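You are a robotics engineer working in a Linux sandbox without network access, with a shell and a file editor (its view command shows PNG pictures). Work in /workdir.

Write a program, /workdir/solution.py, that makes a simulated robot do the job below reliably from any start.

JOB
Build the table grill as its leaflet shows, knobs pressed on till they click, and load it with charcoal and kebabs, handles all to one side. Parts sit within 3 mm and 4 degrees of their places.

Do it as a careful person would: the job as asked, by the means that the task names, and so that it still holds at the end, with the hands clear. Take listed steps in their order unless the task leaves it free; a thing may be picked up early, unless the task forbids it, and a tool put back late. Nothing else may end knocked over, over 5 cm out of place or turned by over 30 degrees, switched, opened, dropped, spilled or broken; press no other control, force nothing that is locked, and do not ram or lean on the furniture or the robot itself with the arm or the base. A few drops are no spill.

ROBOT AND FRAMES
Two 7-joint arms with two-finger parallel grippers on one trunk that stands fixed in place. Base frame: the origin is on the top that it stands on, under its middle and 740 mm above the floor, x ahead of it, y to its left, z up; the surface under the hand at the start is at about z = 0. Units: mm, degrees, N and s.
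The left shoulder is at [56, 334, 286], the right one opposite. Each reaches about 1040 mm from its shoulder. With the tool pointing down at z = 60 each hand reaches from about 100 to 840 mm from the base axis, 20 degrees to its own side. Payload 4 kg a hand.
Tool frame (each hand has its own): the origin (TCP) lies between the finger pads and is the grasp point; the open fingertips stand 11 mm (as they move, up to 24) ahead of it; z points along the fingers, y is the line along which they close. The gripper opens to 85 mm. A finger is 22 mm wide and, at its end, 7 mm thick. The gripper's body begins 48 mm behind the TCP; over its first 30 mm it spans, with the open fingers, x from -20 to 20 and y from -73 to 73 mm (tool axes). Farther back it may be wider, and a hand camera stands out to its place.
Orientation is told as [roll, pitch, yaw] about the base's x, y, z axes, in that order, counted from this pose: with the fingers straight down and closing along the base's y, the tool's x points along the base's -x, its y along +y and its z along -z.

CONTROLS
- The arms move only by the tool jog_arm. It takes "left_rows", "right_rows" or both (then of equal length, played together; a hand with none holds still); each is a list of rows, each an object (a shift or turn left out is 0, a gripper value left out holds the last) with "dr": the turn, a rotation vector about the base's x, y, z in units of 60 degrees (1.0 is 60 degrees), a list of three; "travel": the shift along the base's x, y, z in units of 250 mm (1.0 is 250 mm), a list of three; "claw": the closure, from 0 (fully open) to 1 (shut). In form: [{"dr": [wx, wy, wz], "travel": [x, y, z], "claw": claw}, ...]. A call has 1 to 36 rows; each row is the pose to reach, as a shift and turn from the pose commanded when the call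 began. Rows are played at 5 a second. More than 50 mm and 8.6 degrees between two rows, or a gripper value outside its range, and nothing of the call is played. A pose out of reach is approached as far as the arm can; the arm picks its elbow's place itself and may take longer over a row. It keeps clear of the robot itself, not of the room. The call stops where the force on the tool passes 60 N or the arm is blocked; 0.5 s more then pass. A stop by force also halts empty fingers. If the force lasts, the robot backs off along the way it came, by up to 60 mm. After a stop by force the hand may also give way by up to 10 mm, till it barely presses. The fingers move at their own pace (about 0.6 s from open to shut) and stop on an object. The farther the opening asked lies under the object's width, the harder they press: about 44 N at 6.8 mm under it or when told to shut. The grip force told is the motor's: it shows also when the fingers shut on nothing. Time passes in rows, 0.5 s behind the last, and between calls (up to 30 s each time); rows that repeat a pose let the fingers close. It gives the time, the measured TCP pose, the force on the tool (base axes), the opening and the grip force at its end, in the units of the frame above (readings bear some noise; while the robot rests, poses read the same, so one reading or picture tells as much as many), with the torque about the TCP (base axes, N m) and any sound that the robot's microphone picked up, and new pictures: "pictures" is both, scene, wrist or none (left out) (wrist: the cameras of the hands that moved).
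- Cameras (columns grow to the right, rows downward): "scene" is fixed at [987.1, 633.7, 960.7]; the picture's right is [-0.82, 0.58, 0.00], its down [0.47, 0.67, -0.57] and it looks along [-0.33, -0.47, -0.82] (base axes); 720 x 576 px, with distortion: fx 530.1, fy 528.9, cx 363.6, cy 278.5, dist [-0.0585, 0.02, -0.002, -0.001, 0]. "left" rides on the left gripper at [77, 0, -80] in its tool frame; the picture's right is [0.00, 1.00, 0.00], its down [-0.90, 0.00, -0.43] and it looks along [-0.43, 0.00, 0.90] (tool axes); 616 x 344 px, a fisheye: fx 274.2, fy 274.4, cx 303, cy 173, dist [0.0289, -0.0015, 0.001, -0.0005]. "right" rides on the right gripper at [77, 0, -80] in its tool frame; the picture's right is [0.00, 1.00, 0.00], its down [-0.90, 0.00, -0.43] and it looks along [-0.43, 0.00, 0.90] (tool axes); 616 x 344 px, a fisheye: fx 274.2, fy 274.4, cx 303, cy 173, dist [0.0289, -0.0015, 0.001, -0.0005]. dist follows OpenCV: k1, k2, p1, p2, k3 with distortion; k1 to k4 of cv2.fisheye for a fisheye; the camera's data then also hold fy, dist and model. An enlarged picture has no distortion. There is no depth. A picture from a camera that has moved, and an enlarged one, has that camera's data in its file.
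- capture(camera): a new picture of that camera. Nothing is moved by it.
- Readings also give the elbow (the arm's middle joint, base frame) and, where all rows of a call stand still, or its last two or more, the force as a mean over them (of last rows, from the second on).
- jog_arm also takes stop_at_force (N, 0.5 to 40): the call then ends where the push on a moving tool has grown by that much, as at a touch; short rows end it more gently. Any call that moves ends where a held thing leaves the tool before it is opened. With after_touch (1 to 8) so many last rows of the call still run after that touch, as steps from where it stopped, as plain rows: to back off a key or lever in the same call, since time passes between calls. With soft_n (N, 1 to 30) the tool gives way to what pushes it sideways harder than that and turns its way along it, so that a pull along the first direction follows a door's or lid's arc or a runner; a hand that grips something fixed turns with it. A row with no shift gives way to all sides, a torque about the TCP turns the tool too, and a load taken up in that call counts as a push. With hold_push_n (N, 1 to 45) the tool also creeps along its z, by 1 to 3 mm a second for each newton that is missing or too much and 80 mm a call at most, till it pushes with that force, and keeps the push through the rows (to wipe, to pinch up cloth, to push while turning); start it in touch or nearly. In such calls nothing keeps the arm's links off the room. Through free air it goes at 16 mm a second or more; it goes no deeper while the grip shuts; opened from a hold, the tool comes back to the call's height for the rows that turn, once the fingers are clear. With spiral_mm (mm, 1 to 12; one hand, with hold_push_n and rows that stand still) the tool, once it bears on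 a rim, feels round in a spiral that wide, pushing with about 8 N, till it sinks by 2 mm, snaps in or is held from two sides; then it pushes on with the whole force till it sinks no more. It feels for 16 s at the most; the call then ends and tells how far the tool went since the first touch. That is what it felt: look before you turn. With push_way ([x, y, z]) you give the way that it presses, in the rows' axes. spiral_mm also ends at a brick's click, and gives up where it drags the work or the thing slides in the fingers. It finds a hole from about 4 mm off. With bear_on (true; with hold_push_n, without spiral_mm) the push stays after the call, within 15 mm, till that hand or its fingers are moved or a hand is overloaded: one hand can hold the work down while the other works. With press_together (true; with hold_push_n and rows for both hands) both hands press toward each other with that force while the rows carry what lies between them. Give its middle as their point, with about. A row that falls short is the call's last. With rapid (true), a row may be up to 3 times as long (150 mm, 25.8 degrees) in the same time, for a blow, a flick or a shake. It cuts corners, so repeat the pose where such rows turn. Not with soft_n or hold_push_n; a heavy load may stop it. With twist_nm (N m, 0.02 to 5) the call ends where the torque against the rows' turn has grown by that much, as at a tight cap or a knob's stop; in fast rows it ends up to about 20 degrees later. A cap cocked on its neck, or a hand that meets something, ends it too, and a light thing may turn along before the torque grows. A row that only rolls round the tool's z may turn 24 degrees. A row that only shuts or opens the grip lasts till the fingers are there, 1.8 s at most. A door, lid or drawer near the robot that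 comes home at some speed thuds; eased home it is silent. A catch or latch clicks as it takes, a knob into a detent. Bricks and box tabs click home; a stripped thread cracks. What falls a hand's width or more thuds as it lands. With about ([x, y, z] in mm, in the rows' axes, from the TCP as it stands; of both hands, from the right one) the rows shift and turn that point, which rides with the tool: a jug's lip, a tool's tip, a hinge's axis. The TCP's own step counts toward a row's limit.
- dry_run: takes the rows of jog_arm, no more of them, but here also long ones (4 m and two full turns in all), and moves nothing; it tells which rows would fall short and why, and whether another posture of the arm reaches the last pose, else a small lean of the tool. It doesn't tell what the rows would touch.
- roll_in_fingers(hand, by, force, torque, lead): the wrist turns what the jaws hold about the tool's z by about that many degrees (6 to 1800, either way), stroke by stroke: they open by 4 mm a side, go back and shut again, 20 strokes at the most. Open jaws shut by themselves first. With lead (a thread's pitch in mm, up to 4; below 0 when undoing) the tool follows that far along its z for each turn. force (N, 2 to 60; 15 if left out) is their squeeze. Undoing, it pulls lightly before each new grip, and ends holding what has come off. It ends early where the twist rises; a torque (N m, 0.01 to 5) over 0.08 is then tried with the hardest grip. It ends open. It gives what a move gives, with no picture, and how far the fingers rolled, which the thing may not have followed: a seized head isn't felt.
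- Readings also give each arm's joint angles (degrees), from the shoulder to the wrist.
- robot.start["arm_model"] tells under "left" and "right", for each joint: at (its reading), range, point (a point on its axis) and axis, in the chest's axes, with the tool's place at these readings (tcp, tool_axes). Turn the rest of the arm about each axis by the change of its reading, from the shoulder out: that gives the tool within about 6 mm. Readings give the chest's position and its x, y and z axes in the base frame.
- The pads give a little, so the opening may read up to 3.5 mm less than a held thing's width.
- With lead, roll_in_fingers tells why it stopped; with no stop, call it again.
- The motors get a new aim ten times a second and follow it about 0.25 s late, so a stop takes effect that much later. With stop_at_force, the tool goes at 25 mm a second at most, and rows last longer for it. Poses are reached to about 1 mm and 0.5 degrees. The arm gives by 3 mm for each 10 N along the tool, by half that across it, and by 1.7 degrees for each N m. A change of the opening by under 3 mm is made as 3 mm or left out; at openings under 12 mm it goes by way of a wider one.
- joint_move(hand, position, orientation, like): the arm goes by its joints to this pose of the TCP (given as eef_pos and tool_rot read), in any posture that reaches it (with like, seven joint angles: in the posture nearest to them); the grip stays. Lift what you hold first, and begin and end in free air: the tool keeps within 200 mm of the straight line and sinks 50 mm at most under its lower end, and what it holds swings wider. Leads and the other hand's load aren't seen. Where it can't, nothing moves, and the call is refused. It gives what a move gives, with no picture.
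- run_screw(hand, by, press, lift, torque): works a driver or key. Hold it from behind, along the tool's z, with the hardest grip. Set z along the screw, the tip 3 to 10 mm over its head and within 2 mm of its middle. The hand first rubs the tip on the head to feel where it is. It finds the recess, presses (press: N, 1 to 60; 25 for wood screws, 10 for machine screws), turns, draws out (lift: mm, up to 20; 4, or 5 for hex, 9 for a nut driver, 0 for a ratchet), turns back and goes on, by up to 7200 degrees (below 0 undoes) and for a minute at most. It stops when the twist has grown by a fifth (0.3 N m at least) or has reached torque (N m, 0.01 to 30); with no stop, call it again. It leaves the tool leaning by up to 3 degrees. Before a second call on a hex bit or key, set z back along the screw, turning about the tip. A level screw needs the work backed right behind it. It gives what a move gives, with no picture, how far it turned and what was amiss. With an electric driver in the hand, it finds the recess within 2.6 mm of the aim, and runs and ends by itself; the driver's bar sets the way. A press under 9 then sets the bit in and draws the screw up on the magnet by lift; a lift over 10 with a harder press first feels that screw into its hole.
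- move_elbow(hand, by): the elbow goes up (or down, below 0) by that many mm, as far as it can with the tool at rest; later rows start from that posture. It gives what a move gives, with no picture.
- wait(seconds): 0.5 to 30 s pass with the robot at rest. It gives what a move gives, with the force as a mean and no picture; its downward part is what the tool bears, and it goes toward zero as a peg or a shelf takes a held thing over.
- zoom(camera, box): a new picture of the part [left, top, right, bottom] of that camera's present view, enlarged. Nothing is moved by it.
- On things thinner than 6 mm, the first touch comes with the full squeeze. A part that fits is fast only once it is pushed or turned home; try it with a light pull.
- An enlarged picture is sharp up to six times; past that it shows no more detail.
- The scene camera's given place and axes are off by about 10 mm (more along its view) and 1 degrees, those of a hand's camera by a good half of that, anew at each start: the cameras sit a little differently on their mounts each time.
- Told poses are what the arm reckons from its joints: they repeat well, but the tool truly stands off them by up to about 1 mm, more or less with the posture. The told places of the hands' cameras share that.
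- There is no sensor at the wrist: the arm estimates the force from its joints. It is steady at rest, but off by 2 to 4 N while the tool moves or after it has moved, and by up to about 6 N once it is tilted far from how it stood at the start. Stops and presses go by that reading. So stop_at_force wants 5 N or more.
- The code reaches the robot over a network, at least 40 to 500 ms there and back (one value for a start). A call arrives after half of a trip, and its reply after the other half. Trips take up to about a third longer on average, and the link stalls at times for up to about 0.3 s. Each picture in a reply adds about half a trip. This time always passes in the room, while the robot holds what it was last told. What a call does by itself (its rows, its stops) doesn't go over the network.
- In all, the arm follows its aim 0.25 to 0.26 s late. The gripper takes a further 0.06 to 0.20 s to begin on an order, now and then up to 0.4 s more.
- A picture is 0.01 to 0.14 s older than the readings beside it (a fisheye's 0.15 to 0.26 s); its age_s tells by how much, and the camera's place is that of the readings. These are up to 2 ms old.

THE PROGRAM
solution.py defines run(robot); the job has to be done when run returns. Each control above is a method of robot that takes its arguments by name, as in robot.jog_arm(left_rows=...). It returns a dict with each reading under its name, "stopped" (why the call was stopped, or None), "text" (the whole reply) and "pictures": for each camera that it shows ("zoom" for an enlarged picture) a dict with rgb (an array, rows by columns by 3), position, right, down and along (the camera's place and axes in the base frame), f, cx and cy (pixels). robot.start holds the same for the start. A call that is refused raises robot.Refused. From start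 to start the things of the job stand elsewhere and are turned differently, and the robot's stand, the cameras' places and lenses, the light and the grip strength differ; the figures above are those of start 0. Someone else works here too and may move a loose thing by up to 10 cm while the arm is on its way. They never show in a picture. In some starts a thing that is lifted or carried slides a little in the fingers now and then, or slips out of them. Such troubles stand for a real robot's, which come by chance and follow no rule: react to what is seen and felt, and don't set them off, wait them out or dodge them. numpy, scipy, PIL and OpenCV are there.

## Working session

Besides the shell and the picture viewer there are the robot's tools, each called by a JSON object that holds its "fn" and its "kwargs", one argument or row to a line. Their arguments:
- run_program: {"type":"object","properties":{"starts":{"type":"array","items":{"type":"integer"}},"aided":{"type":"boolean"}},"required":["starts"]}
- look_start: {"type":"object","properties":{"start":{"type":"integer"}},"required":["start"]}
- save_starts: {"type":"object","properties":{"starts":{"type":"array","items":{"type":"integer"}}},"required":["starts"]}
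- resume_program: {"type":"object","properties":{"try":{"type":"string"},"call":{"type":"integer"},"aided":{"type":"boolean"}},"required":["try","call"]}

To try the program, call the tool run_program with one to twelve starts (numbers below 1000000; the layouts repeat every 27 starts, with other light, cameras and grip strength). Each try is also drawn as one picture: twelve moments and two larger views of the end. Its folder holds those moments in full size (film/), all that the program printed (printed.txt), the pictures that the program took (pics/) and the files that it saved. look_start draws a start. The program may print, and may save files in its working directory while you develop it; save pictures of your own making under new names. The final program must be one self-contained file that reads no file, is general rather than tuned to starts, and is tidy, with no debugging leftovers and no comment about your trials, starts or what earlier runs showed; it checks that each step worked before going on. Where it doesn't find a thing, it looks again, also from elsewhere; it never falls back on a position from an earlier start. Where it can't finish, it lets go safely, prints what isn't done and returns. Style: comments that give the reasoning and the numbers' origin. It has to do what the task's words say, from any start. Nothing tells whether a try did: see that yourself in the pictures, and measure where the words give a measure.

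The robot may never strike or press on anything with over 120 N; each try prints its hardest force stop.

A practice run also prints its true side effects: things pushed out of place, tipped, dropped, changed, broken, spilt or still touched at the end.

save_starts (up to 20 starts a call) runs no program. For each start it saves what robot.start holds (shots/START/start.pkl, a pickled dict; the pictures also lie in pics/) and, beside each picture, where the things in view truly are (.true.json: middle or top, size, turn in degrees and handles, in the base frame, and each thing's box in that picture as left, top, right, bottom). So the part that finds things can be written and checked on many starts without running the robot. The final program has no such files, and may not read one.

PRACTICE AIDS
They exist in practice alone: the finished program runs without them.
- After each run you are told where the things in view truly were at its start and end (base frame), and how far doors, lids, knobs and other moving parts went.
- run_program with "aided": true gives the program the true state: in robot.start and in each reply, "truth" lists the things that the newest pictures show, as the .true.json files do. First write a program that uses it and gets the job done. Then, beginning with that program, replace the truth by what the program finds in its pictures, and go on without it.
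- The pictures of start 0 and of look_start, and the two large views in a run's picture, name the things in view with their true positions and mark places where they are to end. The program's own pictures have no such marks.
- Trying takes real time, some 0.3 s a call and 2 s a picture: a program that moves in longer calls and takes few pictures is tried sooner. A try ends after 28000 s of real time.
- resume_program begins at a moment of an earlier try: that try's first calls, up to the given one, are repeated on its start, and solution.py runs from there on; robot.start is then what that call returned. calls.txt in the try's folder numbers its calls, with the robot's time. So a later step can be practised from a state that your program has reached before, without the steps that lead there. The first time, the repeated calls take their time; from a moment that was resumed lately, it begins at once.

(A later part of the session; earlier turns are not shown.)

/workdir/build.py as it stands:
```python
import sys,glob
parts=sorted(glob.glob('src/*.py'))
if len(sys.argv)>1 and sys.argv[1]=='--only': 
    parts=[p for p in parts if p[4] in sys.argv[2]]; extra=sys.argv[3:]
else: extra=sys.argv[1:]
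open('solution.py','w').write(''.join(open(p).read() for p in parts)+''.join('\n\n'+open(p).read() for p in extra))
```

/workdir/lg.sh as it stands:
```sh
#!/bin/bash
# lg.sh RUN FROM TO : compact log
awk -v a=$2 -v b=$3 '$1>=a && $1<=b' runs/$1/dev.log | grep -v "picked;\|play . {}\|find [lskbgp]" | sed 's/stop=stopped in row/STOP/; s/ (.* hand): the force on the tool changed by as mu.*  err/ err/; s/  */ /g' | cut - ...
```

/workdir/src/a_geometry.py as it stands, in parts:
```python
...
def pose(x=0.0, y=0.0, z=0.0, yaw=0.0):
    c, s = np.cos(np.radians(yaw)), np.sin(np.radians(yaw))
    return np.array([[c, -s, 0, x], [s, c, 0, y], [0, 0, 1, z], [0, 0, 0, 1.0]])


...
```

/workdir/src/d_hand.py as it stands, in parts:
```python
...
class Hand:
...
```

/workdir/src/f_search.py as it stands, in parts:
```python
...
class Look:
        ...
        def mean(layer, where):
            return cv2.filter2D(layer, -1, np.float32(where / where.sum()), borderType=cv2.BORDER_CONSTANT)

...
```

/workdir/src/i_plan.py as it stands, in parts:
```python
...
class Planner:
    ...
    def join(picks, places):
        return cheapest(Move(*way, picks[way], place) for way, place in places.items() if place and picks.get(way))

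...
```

{"fn": "run_program", "kwargs": {
  "starts": [12],
  "aided": true
}}

```text
start 12: the program crashed; ended at 32 s after 14 calls; force stops 0; side effects: sigri end is still touched; picture: runs/022_start12/film.png
truly, at the start (base frame, mm): black grill frame middle [563.0, 101.0, 60.0], turned 91.0 degrees; steel ash pan middle [770.0, -292.0, 10.0], turned 93.0 degrees; iron coal grate middle [379.0, 409.0, 13.0], turned 18.0 degrees; long grill wall middle [556.0, -210.0, 55.0], turned 89.0 degrees; short grill wall middle [640.0, -212.0, 55.0], turned 89.0 degrees; long grill wall middle [514.0, -210.0, 55.0], turned 89.0 degrees; short grill wall middle [598.0, -211.0, 55.0], turned 89.0 degrees; charcoal briquette middle [665.0, -71.0, 14.0], turned -87.0 degrees; charcoal briquette middle [779.0, -109.0, 14.0], turned -42.0 degrees; charcoal briquette middle [783.0, 26.0, 14.0], turned -105.0 degrees; charcoal briquette middle [709.0, 144.0, 14.0], turned 93.0 degrees; charcoal briquette middle [720.0, 210.0, 14.0], turned 178.0 degrees; seekh kebab middle [672.0, 312.0, 16.0], turned 90.0 degrees; seekh kebab middle [672.0, 368.0, 16.0], turned 90.0 degrees; seekh kebab middle [671.0, 424.0, 16.0], turned 90.0 degrees; seekh kebab middle [671.0, 480.0, 16.0], turned 90.0 degrees
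truly, at the end (base frame, mm): black grill frame middle [563.0, 101.0, 60.0], turned 91.0 degrees; steel ash pan middle [770.0, -292.0, 10.0], turned 93.0 degrees; iron coal grate middle [379.0, 409.0, 13.0], turned 18.0 degrees; long grill wall middle [555.0, -211.0, 55.0], turned 89.0 degrees; short grill wall middle [639.0, -212.0, 55.0], turned 89.0 degrees; long grill wall middle [513.0, -210.0, 55.0], turned 89.0 degrees; short grill wall middle [595.0, -207.0, 187.0], turned 90.0 degrees; charcoal briquette middle [665.0, -71.0, 14.0], turned -87.0 degrees; charcoal briquette middle [779.0, -109.0, 14.0], turned -42.0 degrees; charcoal briquette middle [783.0, 26.0, 14.0], turned -105.0 degrees; charcoal briquette middle [709.0, 144.0, 14.0], turned 93.0 degrees; charcoal briquette middle [720.0, 210.0, 14.0], turned 178.0 degrees; seekh kebab middle [672.0, 312.0, 16.0], turned 90.0 degrees; seekh kebab middle [672.0, 368.0, 16.0], turned 90.0 degrees; seekh kebab middle [671.0, 424.0, 16.0], turned 90.0 degrees; seekh kebab middle [671.0, 480.0, 16.0], turned 90.0 degrees
Traceback (most recent call last):
  File "solution.py", line 1687, in run
    x.lay_flat(h,t,(420,-220),-90)
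    ~~~~~~~~~~^^^^^^^^^^^^^^^^^^^^
  File "solution.py", line 1679, in lay_flat
    s.go(h,Q,z=235);h.set_gap(60);h.load=None;s.b.parts.remove(p);h.travel([shifted(Q@pose(z=-40),(0,0,30))]);s.go(h,raised(Tp,130));print('weight',f1-s.weigh(h))
    ~~~~^^^^^^^^^^^
  File "solution.py", line 1670, in go
    s.b.go(h,T,gap)
    ~~~~~~^^^^^^^^^
  File "solution.py", line 1099, in go
    self.drive(hand, end, gap)
    ~~~~~~~~~~^^^^^^^^^^^^^^^^
  File "solution.py", line 1116, in drive
    travel(rise + onward)
    ~~~~~~^^^^^^^^^^^^^^^
  File "solution.py", line 1109, in travel
    raise Trouble(f"the {hand.side} arm was stopped: {hand.stopped}")
<run_path>.Trouble: the right arm was stopped: stopped in row 1 (right hand): the arm was blocked (upper arm on something outside); the commanded pose is now the measured one
```

```bash
cd /workdir && cat runs/022_start12/calls.txt; cat >> dev/xl.py <<'E'
_rd0=Hand.read
def _rd(s,r):
    _rd0(s,r)
    if s.side=='right' and s.elbow[1]<-345 or 'leant' in r.get('text',''): print('  elbow',s.elbow,np.degrees(s.angles),s.pose[:3,3],'leant' in r.get('text',''))
Hand.read=_rd
E
cat t27.py | head -50
```

```text
1 1.0 s jog_arm
2 2.5 s joint_move
3 6.0 s jog_arm
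4 7.7 s jog_arm
5 9.7 s joint_move
6 17.5 s jog_arm
7 18.4 s jog_arm
8 19.6 s jog_arm
9 20.9 s jog_arm
10 22.3 s jog_arm
11 24.8 s wait
12 26.0 s jog_arm
13 28.8 s joint_move
14 32.1 s jog_arm
from t23 import *
def fake(b,log):
    def travel(h,poses,gap=None):
        path=[h.aim]
        for T in poses: path+=straight(path[-1],T)
        for T in path[1:]:
            h.angles=h.joints.step(h.angles,T);log['ey']=min(log.get('ey',0),h.joints.forward(h.angles)[2][1]);log['j6']=max(log.get('j6',0),abs(np.degrees(h.angles[5])));log['j7']=max(log.get('j7',0),abs(np.degrees(h.angles[6])));log['z']=max(log.get('z',0),T[2,3])
        h.pose=h.aim=poses[-1];h.elbow=h.joints.forward(h.angles)[2];h.roll=180+h.roll_sense*np.degrees(h.angles[6])
        if gap is not None: h.gap=gap
        if h.load: h.load.pose=h.pose@h.hold
        return True
    def swing(h,poses):
        options=[h.joints.swung(h.angles,by) for by in (0,40,-40,80,-80,120,-120,170,-170)]
        h.angles=min(options,key=lambda a:h.elbow_fault(a,poses[1:]));log['sw']=log.get('sw',0)+1
        log['fault']=max(log.get('fault',0),h.elbow_fault(h.angles,poses[1:]))
    Hand.travel=travel;Hand.swing_elbow=swing
    r0=Bench.__dict__.get('route0') or Bench.route;Bench.route0=r0
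    def route(b,h,end,gap):
        a,c=r0(b,h,end,gap);room=b.room(h,berth=15,wall=Solids());load=apply(h.hold,h.load.shape.points[::3]) if h.load else None
        top=max(T[2,3] for T in c)
        cl=min([25]+[room.clearance(T,max(gap,h.gap),load) for T in c if np.linalg.norm((T-end)[:2,3])>3])
        if cl<8: log.setdefault('tight',[]).append((h.side[0],h.load and h.load.kind,round(cl),h.aim[:3,3].round().tolist(),end[:3,3].round().tolist(),round(top)))
        return a,c
    Bench.route=route
def sim(n):
    b=bench(n);t0=time.time();o='';log={};fake(b,log)
    for h in b.hands:
        if h.angles[1]<0: h.angles=wrap(h.angles*[1,-1,1,1,1,1,1]+[np.pi,0,np.pi,0,0,0,0],2*np.pi)
    b.park(*b.hands)
    for kind,seats in SEATS.items():
        seats=list(seats);o+=' | '+kind[:2];pl=Planner(b,kind)
        if kind=='knob' and not b.all('knob'):
            for s in seats: p=Part('knob',b.frame.pose@s);p.seat=s;b.parts.append(p)
            continue
        if kind=='kebab':
            loose=b.all(kind)
            seats=min(([s@pose(yaw=a) for s in seats] for a in (0,180)),key=lambda ss:sum(m.cost if m else 20 for m in pl.direct(loose,ss)))
        while seats:
            loose=[p for p in b.all(kind) if p.seat is None]
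            if not loose: break
            ms=[m for m in pl.direct(loose,seats) if m]
            m=max(ms,key=lambda m:m.cost) if ms else pl.by_way_of_table(loose,seats[0])
            if not m: o+=' NONE'+str([(p.pose[:2,3].round(),round(yaw_of(p.pose))) for p in loose]).replace('array','');break
            o+=(' %s%.1f' if ms else ' (%s%.1f)')%(m.hand.side[0],m.cost);p=m.pick.item;h=m.hand
            p.pose=p.pose@m.pick.turned;at=p.pose@m.grip.tool
            b.go(h,raised(at,HOVER),m.grip.opening);h.travel([at],m.grip.width);h.load,h.hold=p,inverse(m.grip.tool)
            if p.pose[2,3]<2: b.vacated.append(p.pose[:2,3])
            at=(b.frame.pose if ms else np.eye(4))@m.place.item@m.place.turned@m.grip.tool
            b.go(h,raised(at,clear_of_grill(kind,m.place.item) if ms else HOVER));h.travel([at]);h.load=None;h.travel([raised(at,HOVER)],m.grip.parting)
            if ms: p.seat=m.place.item;seats=[s for s in seats if s is not p.seat]
```

```bash
cd /workdir && sed -i 's/(420,-220),-90/(430,-220),-90/' dev/x4.py && python build.py dev/xl.py dev/x4.py
```

```text
(no output)
```

{"fn": "run_program", "kwargs": {
  "starts": [12],
  "aided": true
}}

```text
start 12: the program ran to its end; ended at 119 s after 63 calls; force stops 0; side effects: sigri end is still touched; picture: runs/023_start12/film.png
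truly, at the start (base frame, mm): black grill frame middle [563.0, 101.0, 60.0], turned 91.0 degrees; steel ash pan middle [770.0, -292.0, 10.0], turned 93.0 degrees; iron coal grate middle [379.0, 409.0, 13.0], turned 18.0 degrees; long grill wall middle [556.0, -210.0, 55.0], turned 89.0 degrees; short grill wall middle [640.0, -212.0, 55.0], turned 89.0 degrees; long grill wall middle [514.0, -210.0, 55.0], turned 89.0 degrees; short grill wall middle [598.0, -211.0, 55.0], turned 89.0 degrees; charcoal briquette middle [665.0, -71.0, 14.0], turned -87.0 degrees; charcoal briquette middle [779.0, -109.0, 14.0], turned -42.0 degrees; charcoal briquette middle [783.0, 26.0, 14.0], turned -105.0 degrees; charcoal briquette middle [709.0, 144.0, 14.0], turned 93.0 degrees; charcoal briquette middle [720.0, 210.0, 14.0], turned 178.0 degrees; seekh kebab middle [672.0, 312.0, 16.0], turned 90.0 degrees; seekh kebab middle [672.0, 368.0, 16.0], turned 90.0 degrees; seekh kebab middle [671.0, 424.0, 16.0], turned 90.0 degrees; seekh kebab middle [671.0, 480.0, 16.0], turned 90.0 degrees
truly, at the end (base frame, mm): black grill frame middle [563.0, 101.0, 60.0], turned 91.0 degrees; steel ash pan middle [770.0, -292.0, 10.0], turned 93.0 degrees; iron coal grate middle [379.0, 409.0, 13.0], turned 18.0 degrees; long grill wall middle [555.0, -211.0, 55.0], turned 89.0 degrees; short grill wall middle [639.0, -212.0, 55.0], turned 89.0 degrees; long grill wall middle [513.0, -210.0, 55.0], turned 89.0 degrees; short grill wall middle [392.0, -202.0, 2.0], turned -90.0 degrees; charcoal briquette middle [665.0, -71.0, 14.0], turned -87.0 degrees; charcoal briquette middle [779.0, -109.0, 14.0], turned -42.0 degrees; charcoal briquette middle [783.0, 26.0, 14.0], turned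 -105.0 degrees; charcoal briquette middle [709.0, 144.0, 14.0], turned 93.0 degrees; charcoal briquette middle [720.0, 210.0, 14.0], turned 178.0 degrees; seekh kebab middle [672.0, 312.0, 16.0], turned 90.0 degrees; seekh kebab middle [672.0, 368.0, 16.0], turned 90.0 degrees; seekh kebab middle [671.0, 424.0, 16.0], turned 90.0 degrees; seekh kebab middle [671.0, 480.0, 16.0], turned 90.0 degrees
  elbow [ 185.9 -368.8  684.9] [-14.2  18.9 -46.9  98.4  14.6  69.  143.6] [ 419.2 -188.7  265.3] False
  elbow [ 185.9 -368.8  684.9] [-14.1  18.9 -46.9  98.3  14.6  69.  143.5] [ 420.5 -189.8  265.2] False
weight [ 1.4  0.5 -1.6]
flat ([405.0, -219.0, 2.0], -90.0, 90) F [0.8 0.  0.1] gap 0.0 G 28.7 z 149.9 False
table -0.2450530004805671
pad -1 [-3.8  0.2 25.3] [-1.5 14.1 24.5]
pad 1 [-3.8  0.2 25.3] [ -2. -13.  25.]
free [ 0.1  0.1 -0.3]
plate -1 [-3.7 -2.8 25.5] [-0.9  9.2 25.2]
plate 1 [-3.7 -2.8 25.5] [-0.5 -8.8 24.6]
free [-0.3 -0.4  0.8]
flat ([407.0, -221.0, 2.0], -90.0, 90) F [-0.4  1.  -0.4] gap 34.0 G 0.0 z 150.7 False
before ([407.0, -221.0, 2.0], -90.0, 90) F [0.1 0.1 0.2] gap 38.0 G 0.0 z 23.9 False
corner ([396.0, -211.0, 2.0], -90.0, 90) F [ 0.7 -0.7  1.1] gap 0.0 G 29.3 z 24.0 False
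lifted ([396.0, -211.0, 2.0], -90.0, 90) F [-0.6 -0.8  0.3] gap 0.0 G 29.1 z 44.2 False
flat ([396.0, -211.0, 2.0], -90.0, 90) F [1.  0.6 0.7] gap 85.1 G 0.0 z 150.2 False
straddle ([396.0, -210.0, 2.0], -90.0, 90) F [-1.1 -0.5  0.9] gap 85.1 G 0.0 z 12.3 stopped in row 11 (right hand): the force on the tool changed by as much as was asked; the commanded pose now 
closed ([389.0, -210.0, 2.0], -90.0, 90) F [-0.2 -0.7  0.3] gap 69.1 G 0.1 z 18.2 stopped in row 4 (right hand): the held thing left the tool; the commanded pose is now the measured one
roll8 ([388.0, -210.0, 2.0], -90.0, 90) F [ 1.1 -0.7  3.5] gap 73.6 G 0.1 z 17.5 False
roll16 ([388.0, -210.0, 2.0], -91.0, 90) F [2.3 0.4 4.4] gap 74.9 G 0.2 z 11.1 False
roll25 ([392.0, -202.0, 2.0], -90.0, 90) F [-2.9  0.4  8.2] gap 71.6 G 2.8 z 9.9 out of reach
```

```bash
cd /workdir && ./lg.sh 018_start7 247 352 150 | grep "PICK\|SEATED\|~\|play" | grep -v "gap [0-9.]* G 0" | cut -c1-150 | tail -42; grep -h SEATED runs/01[78]_start*/dev.log | grep -c TRUE
```

```text
259 PICK briquette left [775.9 5.5 0.0 | -161.0 0.0] lean 30 w 54 cpu 88
265 ~ charcoal briquette [403.0 386.0 72.0 -60.0 2.0]
266 ~ charcoal briquette [404.0 386.0 15.0 -60.0 2.0]
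266 play l [9.0] err [0.4 0.1 2.0] F [2.1 5.7 4.0] M [-8.9 1.0 4.8] gap 54.0 G 38
268 PICK briquette left [403.0 387.4 0.0 | 30.0 0.0] lean 6 w 54 cpu 89
274 ~ charcoal briquette [554.0 65.0 152.0 90.0 0.0]
277 ~ charcoal briquette [555.0 63.0 148.0 90.0 0.0]
278 ~ charcoal briquette [555.0 63.0 56.0 90.0 0.0]
278 play l [9.0] err [0.2 -0.4 1.2] F [3.4 1.4 3.8] M [-3.1 5.2 -0.9] gap 54.0 G 37
282 measure SEATED [-0.9 0.6 -0.1 0.7 -0.1 0.6] TRUE [0.0 -1.0 -0.8] (meas [-0.4 -1.0 -0.1]) tilt 0 frame [0.2 0.1 -0.3 0.0] 0.94/86 0.95/38 1.00/57 1
282 PICK briquette left [801.8 102.2 0.0 | 166.2 0.0] lean 18 w 33 cpu 96
288 ~ charcoal briquette [735.0 162.0 75.0 120.0 0.0]
289 ~ charcoal briquette [735.0 162.0 15.0 120.0 0.0]
289 play l [9.0] err [-0.3 0.3 -0.1] F [2.5 2.7 -1.2] M [-3.1 3.0 -0.8] gap 32.7 G 38
291 PICK briquette left [735.1 161.4 0.0 | 30.0 0.0] lean 6 w 54 cpu 96
297 ~ charcoal briquette [553.0 -21.0 153.0 -90.0 0.0]
300 ~ charcoal briquette [553.0 -21.0 148.0 -91.0 0.0]
301 ~ charcoal briquette [553.0 -21.0 56.0 -91.0 0.0]
301 play l [9.0] err [0.5 0.2 1.8] F [1.7 2.8 3.5] M [-3.6 3.4 -0.4] gap 54.0 G 38
305 measure SEATED [-0.6 0.2 0.3 -0.1 -0.2 -0.4] TRUE [0.0 0.0 -0.8] (meas [-0.2 -0.7 0.3]) tilt 0 frame [-0.2 0.1 0.1 -0.0] 0.84/94 0.79/33 1.00/48 1
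305 PICK briquette left [683.7 87.2 0.0 | 163.3 0.0] lean 0 w 33 cpu 103
311 ~ charcoal briquette [403.0 387.0 74.0 180.0 0.0]
312 ~ charcoal briquette [404.0 387.0 15.0 180.0 0.0]
312 play l [9.0] err [0.2 -0.1 -0.4] F [1.2 0.8 0.3] M [-0.4 0.9 0.8] gap 32.7 G 38
314 PICK briquette left [403.9 387.9 0.0 | 90.0 0.0] lean 6 w 54 cpu 104
320 ~ charcoal briquette [554.0 146.0 153.0 90.0 0.0]
323 ~ charcoal briquette [553.0 147.0 148.0 89.0 0.0]
324 ~ charcoal briquette [554.0 147.0 56.0 90.0 0.0]
324 play l [9.0] err [0.4 -0.1 4.4] F [0.0 1.9 6.7] M [0.0 3.9 -0.5] gap 54.0 G 38
328 measure SEATED [-0.5 -0.4 0.0 0.7 -0.1 0.1] TRUE [0.0 0.0 -0.8] (meas [-0.6 0.6 0.0]) tilt 0 frame [0.2 -0.3 0.1 0.0] 0.98/86 0.71/56 1.00/51 0.94
328 PICK briquette right [678.5 -11.4 0.0 | 149.4 0.0] lean 0 w 33 cpu 106
335 ~ charcoal briquette [420.0 161.0 74.0 60.0 3.0]
336 ~ charcoal briquette [420.0 161.0 16.0 60.0 3.0]
336 play r [9.0] err [0.0 0.2 0.4] F [0.4 1.4 1.7] M [-2.4 0.8 0.6] gap 32.7 G 38
337 ~ charcoal briquette [420.0 161.0 14.0 60.0 0.0]
338 PICK briquette right [418.6 160.7 0.0 | 150.0 0.0] lean 6 w 54 cpu 107
344 ~ charcoal briquette [557.0 106.0 153.0 90.0 0.0]
347 ~ charcoal briquette [556.0 105.0 149.0 90.0 0.0]
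348 ~ charcoal briquette [557.0 105.0 56.0 89.0 0.0]
348 play r [9.0] err [0.1 0.0 0.8] F [-0.2 1.3 3.9] M [-3.1 0.3 1.6] gap 54.0 G 37
352 measure SEATED [0.2 -0.0 -0.3 0.1 0.2 -0.1] TRUE [-0.0 -3.0 -0.8] (meas [0.0 0.2 -0.3]) tilt 0 frame [-0.0 -0.0 -0.3 0.0] 0.97/99 0.68/151 0.22/41
352 PICK kebab left [678.6 386.0 4.0 | -6.0 0.0] lean 12 w 14 cpu 110
181
```

```bash
cd /workdir && cat > t32.py <<'E'
import sys,re,glob,numpy as np,collections
d=collections.defaultdict(list)
for f in sorted(sum((glob.glob(f'runs/{a}_start*/dev.log') for a in sys.argv[1:]),[])):
    for l in open(f):
        m=re.search(r'PICK (\w+( wall)?)',l)
        if m: kind=m.group(1)
        m=re.search(r'SEATED \[(.*?)\] TRUE \[(.*?)\] \(meas \[(.*?)\]',l)
        if m: d[kind].append(np.array(' '.join(m.groups()).split(),float))
np.set_printoptions(precision=2,suppress=True)
for k,v in d.items():
    v=np.array(v);e=v[:,9:12]-v[:,6:9]
    print(k,len(v),'true mean',v[:,6:9].mean(0),'sd',v[:,6:9].std(0),'max',np.hypot(v[:,6],v[:,7]).max().round(1),'| meas err sd',e.std(0),'max',np.abs(e).max(0),'| ang max',np.abs(v[:,3:6]).max(0))
E
python t32.py 016 017 018
```

```text
pan 21 true mean [-0.15 -0.1   0.  ] sd [0.65 0.52 0.  ] max 1.4 | meas err sd [0.63 0.67 0.46] max [1.7 1.9 1.3] | ang max [0.4 0.2 0.4]
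grate 20 true mean [-0.03 -0.04 -3.  ] sd [0.81 0.49 0.  ] max 2.2 | meas err sd [0.42 0.36 0.33] max [0.8 0.8 4.1] | ang max [0.5 0.2 0.3]
long wall 39 true mean [-0.1   0.02  0.  ] sd [ 0.7  29.44  0.  ] max 130.0 | meas err sd [ 0.45 29.54  0.28] max [  1.2 130.7   1.2] | ang max [0.5 0.3 0.3]
short wall 37 true mean [0.17 0.22 0.  ] sd [58.13  0.73  0.  ] max 251.0 | meas err sd [58.31  0.76  0.5 ] max [251.4   1.7   1.4] | ang max [1.  0.6 1. ]
briquette 75 true mean [ 0.03 -0.12 -0.8 ] sd [30.71  0.83  0.  ] max 169.0 | meas err sd [30.78  0.67  0.34] max [169.2   3.2   2. ] | ang max [1.5 0.5 0.6]
kebab 35 true mean [0.15 4.36 0.24] sd [37.7  12.81  0.48] max 154.9 | meas err sd [37.66 12.97  0.44] max [150.1  41.2   1.5] | ang max [1.7 0.6 1.4]
```

```bash
cd /workdir && wc -l src/*.py dev/*.py && cat build.py && cat src/a_geometry.py src/b_vision.py
```

```text
   193 src/a_geometry.py
   213 src/b_vision.py
   127 src/c_models.py
   252 src/d_hand.py
    64 src/e_calibrate.py
   118 src/f_search.py
   158 src/g_bench.py
   142 src/h_survey.py
   149 src/i_plan.py
   227 src/j_job.py
    77 dev/log.py
    47 dev/trace.py
    87 dev/x1.py
    30 dev/x2.py
    27 dev/x3.py
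    41 dev/x4.py
    39 dev/xl.py
  1991 total
import sys,glob
parts=sorted(glob.glob('src/*.py'))
if len(sys.argv)>1 and sys.argv[1]=='--only': 
    parts=[p for p in parts if p[4] in sys.argv[2]]; extra=sys.argv[3:]
else: extra=sys.argv[1:]
open('solution.py','w').write(''.join(open(p).read() for p in parts)+''.join('\n\n'+open(p).read() for p in extra))
import copy
import functools
import itertools

import cv2
import numpy as np
from scipy.spatial import ConvexHull
from scipy.spatial.transform import Rotation

# ----------------------------------------------------------------------------
# Poses are 4 x 4 matrices; lengths are in mm and angles in degrees.
# ----------------------------------------------------------------------------
UP = np.array([0.0, 0.0, 1.0])


def pose(x=0.0, y=0.0, z=0.0, yaw=0.0):
    c, s = np.cos(np.radians(yaw)), np.sin(np.radians(yaw))
    return np.array([[c, -s, 0, x], [s, c, 0, y], [0, 0, 1, z], [0, 0, 0, 1.0]])


def from_axes(axes, origin=(0, 0, 0)):
    T = np.eye(4)
    T[:3, :3], T[:3, 3] = axes, origin
    return T


def twist(v):
    """The pose of a shift v[:3] and a rotation vector v[3:]."""
    return from_axes(cv2.Rodrigues(np.radians(np.array(v[3:6], float)))[0], v[:3])


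def turn(x=0.0, y=0.0, z=0.0):
    return twist([0, 0, 0, x, y, z])


inverse = np.linalg.inv  # a mere transpose would let rounding errors grow with each update


def apply(T, points):
    return np.asarray(points, float) @ T[:3, :3].T + T[:3, 3]


def shifted(T, by):
    return pose(*by) @ T


def rotation_vector(R):
    return Rotation.from_matrix(R[:3, :3]).as_rotvec(degrees=True)


def yaw_of(T):
    return np.degrees(np.arctan2(T[1, 0], T[0, 0]))


def tilt_of(T):
    return np.degrees(np.arccos(np.clip(abs(T[2, 2]), 0, 1)))


def wrap(angle, period=360.0):
    return (angle + period / 2) % period - period / 2


def unit(v):
    return v / np.maximum(np.linalg.norm(v, axis=-1, keepdims=True), 1e-9)


def difference(A, B):
    """The twist, in A's own axes, that leads from pose A to pose B."""
    D = inverse(A) @ B
    return np.r_[D[:3, 3], rotation_vector(D)]


def apart(A, B):
    """Distance and angle between two poses."""
    return np.linalg.norm(A[:3, 3] - B[:3, 3]), np.linalg.norm(rotation_vector(A @ inverse(B)))


# ----------------------------------------------------------------------------
# Shapes are unions of convex solids, each given by its corner points.
# ----------------------------------------------------------------------------
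def box(xs, ys, zs):
    return np.array(list(itertools.product(xs, ys, zs)), float)


def lathe(profile, centre=(0, 0), sides=24):
    """A solid of revolution about z, from (radius, z) pairs."""
    a = np.linspace(0, 2 * np.pi, sides, endpoint=False)
    return np.array([(centre[0] + r * np.cos(t), centre[1] + r * np.sin(t), z)
                     for r, z in profile for t in a])


def bounding_box(corners):
    return box(*zip(corners.min(0), corners.max(0)))


class Solids:
    """Convex solids for line-of-sight and clearance tests. Each is a stack of
    half-spaces, with a ball round it that spares most points the full test."""

    def __init__(self, parts=()):
        self.parts = list(parts)

    @staticmethod
    def of(solids):
        parts = []
        for corners in solids:
            middle = (corners.min(0) + corners.max(0)) / 2
            planes = np.unique(ConvexHull(corners).equations.round(6), axis=0)
            parts.append((planes, middle, np.linalg.norm(corners - middle, axis=1).max()))
        return Solids(parts)

    def at(self, T):
        back = inverse(T)
        return Solids((planes @ back, apply(T, middle), radius) for planes, middle, radius in self.parts)

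    def grown(self, by):
        return Solids((planes - [0, 0, 0, by], middle, radius + 2 * by) for planes, middle, radius in self.parts)

    def __add__(self, other):
        return Solids(self.parts + other.parts)

    def hide(self, points, eye):
        """Which points have a solid between them and the eye."""
        hidden = np.zeros(len(points), bool)
        lengths, rays = np.linalg.norm(eye - points, axis=1), unit(eye - points)
        for planes, middle, radius in self.parts:
            away = eye - middle
            near = np.flatnonzero((rays @ away) ** 2 > away @ away - radius ** 2)
            if len(near):
                height = points[near] @ planes[:, :3].T + planes[:, 3] + 0.02
                slope = rays[near] @ planes[:, :3].T
                t = -height / np.where(np.abs(slope) < 1e-9, 1e-9, slope)
                enter = np.where(slope < -1e-9, t, -np.inf).max(1)
                leave = np.where(slope >= -1e-9, t, np.inf).min(1)
                # A ray begins 0.3 mm off its point, so that a face doesn't hide its own edge.
                hidden[near] |= np.maximum(enter, 0.3) < np.minimum(leave, lengths[near])
        return hidden

    def distance(self, points, most=60.0):
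        """A lower bound of each point's distance from the solids; negative inside."""
        best = np.full(len(points), most)
        low, high = points.min(0), points.max(0)
        for planes, middle, radius in self.parts:
            if np.linalg.norm(middle - np.clip(middle, low, high)) < radius + most:
                best = np.minimum(best, (planes[:, :3] @ points.T + planes[:, 3:]).max(0))
        return best


class Shape(Solids):
    """Solids with sample points along their edges, as a camera would see them."""

    def __init__(self, solids, step=4.0, keep=None):
        super().__init__(Solids.of(solids).parts)
        self.corners = np.vstack(solids)
        boxes = [bounding_box(s) if len(s) > 8 else s for s in solids]  # for quick tests of clearance
        self.bulk, self.bulk_corners = Solids.of(boxes), np.vstack(boxes)
        rows = []
        for i, corners in enumerate(solids):
            edges = np.array(list(self._edge_samples(ConvexHull(corners), step)))
            others = Solids(self.parts[:i] + self.parts[i + 1:])
            rows.append(edges[others.distance(edges[:, 0]) > 0.05])  # seams don't show
        rows = np.vstack(rows)
        if keep is not None:
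            rows = rows[keep(rows[:, 0], rows[:, 1])]
        self.points, self.tangents, self.face_a, self.face_b = rows.transpose(1, 0, 2)
        # Facets of a round surface meet at under 20 degrees and show only in outline.
        self.creased = np.sum(self.face_a * self.face_b, 1) < np.cos(np.radians(20))

    @staticmethod
    def _edge_samples(hull, step):
        for a, neighbours in enumerate(hull.neighbors):
            for k, b in enumerate(neighbours):
                na, nb = hull.equations[a, :3], hull.equations[b, :3]
                if a < b and na @ nb < 0.9999:
                    p, q = hull.points[np.delete(hull.simplices[a], k)]
                    n = max(1, int(np.linalg.norm(q - p) / step))
                    for t in (np.arange(n) + 0.5) / n:
                        yield p + t * (q - p), unit(q - p), na, nb

    def above(self, height):
        """The same shape with only its edges above a height."""
        top, rows = copy.copy(self), self.points[:, 2] > height
        for name in ("points", "tangents", "face_a", "face_b", "creased"):
            setattr(top, name, getattr(self, name)[rows])
        return top

    def edges_from(self, eye):
        """Indices of the edge samples in view of the eye, and which of them are outline."""
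        rays = eye - self.points
        a, b = np.sum(rays * self.face_a, 1) > 0, np.sum(rays * self.face_b, 1) > 0
        seen = np.flatnonzero((a != b) | (a & b & self.creased))
        seen = seen[~self.hide(self.points[seen], eye)]
        return seen, (a != b)[seen]


# ----------------------------------------------------------------------------
# Pictures, and the fit of a shape's edges to them.
# ----------------------------------------------------------------------------
class Picture:
    """A picture, the camera that took it, and the robot's solids at that moment.

    A camera's frame has x to the right, y down and z along the view."""

    def __init__(self, data, camera, robot=Solids()):
        self.smooth = cv2.GaussianBlur(np.asarray(data["rgb"], np.float32), (0, 0), 0.8)
        self.size = np.array(self.smooth.shape[1::-1])
        self.focal = np.array([data["f"], data.get("fy", data["f"])])
        self.centre = np.array([data["cx"], data["cy"]])
        self.model, self.dist = data.get("model"), data.get("dist")
        self.told = from_axes(np.c_[data["right"], data["down"], data["along"]], data["position"])
        self.camera, self.robot = camera, robot

    @property
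    def pose(self):
        return self.told @ self.camera.correction

    def pixels(self, local):
        """Pixels of points given in the camera's frame (OpenCV's lens models)."""
        xy = local[..., :2] / np.maximum(local[..., 2:], 1e-3)
        r2 = np.maximum(np.sum(xy * xy, -1, keepdims=True), 1e-12)
        k = self.dist
        if self.model == "fisheye":
            t = np.arctan(np.sqrt(r2))
            xy = xy * t * np.polyval([*k[::-1], 1], t * t) / np.sqrt(r2)
        elif self.model == "radial":
            r2 = np.minimum(r2, 4)
            xy = (xy * np.polyval([k[4], k[1], k[0], 1], r2) + r2 * [k[3], k[2]]
                  + 2 * xy * (xy @ [k[3], k[2]])[..., None])
        return self.centre + self.focal * xy

    def project(self, points):
        return self.pixels(apply(inverse(self.pose), points))

    def holds(self, pixels, margin=0):
        return np.all((pixels >= margin) & (pixels <= self.size - 1 - margin), -1)

    def sample(self, pixels, image=None):
        pixels = pixels.astype(np.float32)
        return cv2.remap(self.smooth if image is None else image, pixels[..., 0], pixels[..., 1],
                         cv2.INTER_LINEAR, borderMode=cv2.BORDER_REPLICATE)

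    def edge_strength(self, pixels, normals, reach):
        """Colour change across each edge sample, from -reach to reach pixels.

        It is taken relative to the brightness there, so that it is alike in dim
        and bright light and on black parts."""
        across = np.arange(-reach - 1, reach + 2)[None, :, None] * normals[:, None]
        along = normals[:, None, ::-1] * [1, -1]
        strip = sum(self.sample(pixels[:, None] + across + s * along) for s in (-2, 0, 2)) / 3
        change = np.sqrt(np.mean((strip[:, 2:] - strip[:, :-2]) ** 2, -1))
        return change / (np.maximum(strip[:, 2:], strip[:, :-2]).mean(-1) + 40)


class Sight:
    """One shape in one picture. place(x) is its pose in the camera's frame for the
    unknowns x; screens are solids in that frame which may hide it."""

    FAINT, CLEAR = 0.03, 0.14  # edge strengths: the picture's grain, and a sure edge

    def __init__(self, picture, shape, place, screens=Solids()):
        self.picture, self.shape, self.place, self.screens = picture, shape, place, screens

    def measure(self, x, sigma, most_reach):
        """Look across the edges as placed by x, as far as the spread sigma of x asks for."""
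        picture, T = self.picture, self.place(x)
        seen, outline = self.shape.edges_from(inverse(T)[:3, 3])
        points = self.shape.points[seen]
        local = apply(T, points)
        pixels = picture.pixels(local)
        ahead = picture.pixels(apply(T, points + self.shape.tangents[seen])) - pixels
        # An edge seen end-on has no direction in the picture.
        foreshortening = np.linalg.norm(ahead, axis=1) * np.abs(local[:, 2]) / picture.focal[0]
        ok = picture.holds(pixels, 4) & (local[:, 2] > 20) & (foreshortening > 0.15)
        ok &= ~self.screens.hide(local, np.zeros(3))
        self.index, self.outline, self.pixels = seen[ok], outline[ok], pixels[ok]
        if not ok.any():
            return False
        points, self.normals = points[ok], unit(ahead[ok])[:, ::-1] * [1, -1]
        # The shapes are good to about 0.5 mm, and an edge is found to about a pixel.
        self.tolerance = np.hypot(1.3, 0.5 * picture.focal[0] / local[ok, 2:])
        self.slopes = np.zeros((len(points), len(x)))
        for k in np.flatnonzero(sigma):
            moved = self.place(x + 0.01 * np.eye(len(x))[k])
            if not np.array_equal(moved, T):
                step = picture.pixels(apply(moved, points)) - self.pixels
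                self.slopes[:, k] = np.sum(step * self.normals, 1) / 0.01
        self.spread = np.percentile(np.linalg.norm(self.slopes * sigma, axis=1), 80)
        self.reach = int(np.clip(2.5 * self.spread, 5, most_reach))
        s = picture.edge_strength(self.pixels, self.normals, self.reach + 1)
        left, mid, right = s[:, :-2], s[:, 1:-1], s[:, 2:]
        # Peaks of the strength, placed between pixels by a parabola. A faint peak
        # beside a strong one is mostly the ringing of the camera's sharpening.
        beside = cv2.dilate(s, np.ones((1, 9), np.uint8))[:, 1:-1]
        peak = (mid >= left) & (mid > right) & (mid > 0.25 * beside)
        self.peaks = peak * np.clip((mid - self.FAINT) / (self.CLEAR - self.FAINT), 0, 1) ** 0.5
        self.offsets = np.arange(-self.reach, self.reach + 1) + np.clip(
            0.5 * (right - left) / np.maximum(2 * mid - left - right, 1e-6), -0.5, 0.5)
        return True

    def score(self, steps, width):
        """How many samples would lie on a peak, for each of many steps of the unknowns."""
        o = np.arange(-self.reach, self.reach + 1)
        near = np.exp(-0.5 * ((o[:, None] - o[None]) / width) ** 2).astype(np.float32)
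        table = np.minimum(self.peaks.astype(np.float32) @ near, 1)
        table = np.pad(table - table.mean(1, keepdims=True), ((0, 0), (1, 1)))
        column = np.clip(np.rint(steps @ self.slopes.T) + self.reach + 1, 0, table.shape[1] - 1)
        return table[np.arange(len(table)), column.astype(int)].sum(1)

    def match(self, step, width):
        """Each sample's offset to the peaks near it after a step, and the weight of that."""
        miss = self.offsets - (self.slopes @ step)[:, None]
        near = self.peaks * np.exp(-0.5 * (miss / width) ** 2)
        total = near.sum(1)
        return (near * miss).sum(1) / (total + 1e-9), np.minimum(total, 1)


class Unknowns:
    """Pose corrections that are fitted together. Each is a twist with a prior spread."""

    def __init__(self):
        self.sigma = []

    def add(self, shift, angle):
        part = slice(len(self.sigma), len(self.sigma) + 6)
        self.sigma += [*np.broadcast_to(shift, 3), *np.broadcast_to(angle, 3)]
        return lambda x: twist(x[part])


class Fit:
    """The unknowns x, each with a prior spread sigma about 0, that lay the sights' edges
    on the pictures. A random search over the prior comes first, so that a parallel edge
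    near by doesn't trap the least squares that follow."""

    def __init__(self, sights, sigma, tries=1500, most_reach=60):
        self.sigma = sigma = np.array(sigma, float)
        self.x, self.support, self.count = np.zeros(len(sigma)), 0.0, 0
        self.covariance = np.diag(sigma ** 2)
        rng = np.random.default_rng(0)
        self.sights = [s for s in sights if s.measure(self.x, sigma, most_reach)]
        if not self.sights:
            return
        widths = [np.clip(s.spread / 5, 1.5, 8) for s in self.sights]
        steps = rng.normal(size=(tries, len(sigma))) * sigma * rng.uniform(0.2, 1.2, (tries, 1))
        steps[0] = 0
        scores = sum(s.score(steps, w) for s, w in zip(self.sights, widths))
        results = [self._settle(steps[k], widths) for k in np.argsort(-scores)[:6]]
        self.x = max(results, key=lambda r: r[1])[0]
        for width in (2.0, 1.2):
            self.sights = [s for s in sights if s.measure(self.x, sigma, 6)]
            if not self.sights:
                return
            step, _, self.covariance = self._settle(0 * self.x, [width] * len(self.sights))
            self.x = self.x + step
        for sight in self.sights:
            sight.hits = sight.match(step, sight.tolerance)[1] > 0.25
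        self.count = sum(s.outline.sum() for s in self.sights)
        self.support = self.support_of(self.sights)

    def support_of(self, sights):
        """The share of these sights' outline samples that lie on an edge."""
        hits = [s.hits[s.outline] for s in sights if s in self.sights]
        return sum(h.sum() for h in hits) / max(sum(map(len, hits)), 1)

    def support_across(self):
        """The same for the edges that run across a shape. They alone tell where it is lengthwise."""
        hits = [s.hits[np.abs(s.shape.tangents[s.index, 0]) < 0.5] for s in self.sights]
        return (sum(h.sum() for h in hits) + 3) / (sum(map(len, hits)) + 3)  # a few prove nothing

    def _settle(self, step, widths):
        free = self.sigma > 0
        prior = np.diag(self.sigma[free] ** -2.0)
        step = step.copy()
        for shrink in (1.5, 1, 1, 0.7, 0.5, 0.35, 0.25, 0.25):
            H, g, score = prior.copy(), -prior @ (self.x + step)[free], 0.0
            for sight, width in zip(self.sights, widths):
                width = max(1.0, width * shrink)
                miss, weight = sight.match(step, width)
                J = sight.slopes[:, free]
                # Neighbouring samples err alike, so each counts as good to 2 widths only.
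                H += J.T @ (J * weight[:, None]) / (2 * width) ** 2
                g += J.T @ (weight * miss) / (2 * width) ** 2
                score += weight.sum()
            step[free] += np.linalg.solve(H, g)
        covariance = np.zeros((len(step), len(step)))
        covariance[np.ix_(free, free)] = np.linalg.inv(H)
        return step, score, covariance


class Camera:
    """One of the robot's cameras, with the correction of its told pose."""

    def __init__(self, robot, name):
        self.robot, self.name, self.correction = robot, name, np.eye(4)
        self.lens = Picture(robot.start["pictures"][name], self)

    def take(self, told, points=None):
        """The whole view, or an enlargement of the points if they are in it."""
        if points is not None:
            local = apply(inverse(told @ self.correction), points)
            pixels = self.lens.pixels(local)
            low = np.clip(pixels.min(0) - 8, 0, self.lens.size)
            high = np.clip(pixels.max(0) + 8, 0, self.lens.size)
            if (high - low).min() > 8:
                reply = self.robot.zoom(camera=self.name, box=[*map(float, low), *map(float, high)])
                return Picture(reply["pictures"]["zoom"], self)
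        return Picture(self.robot.capture(camera=self.name)["pictures"][self.name], self)
```

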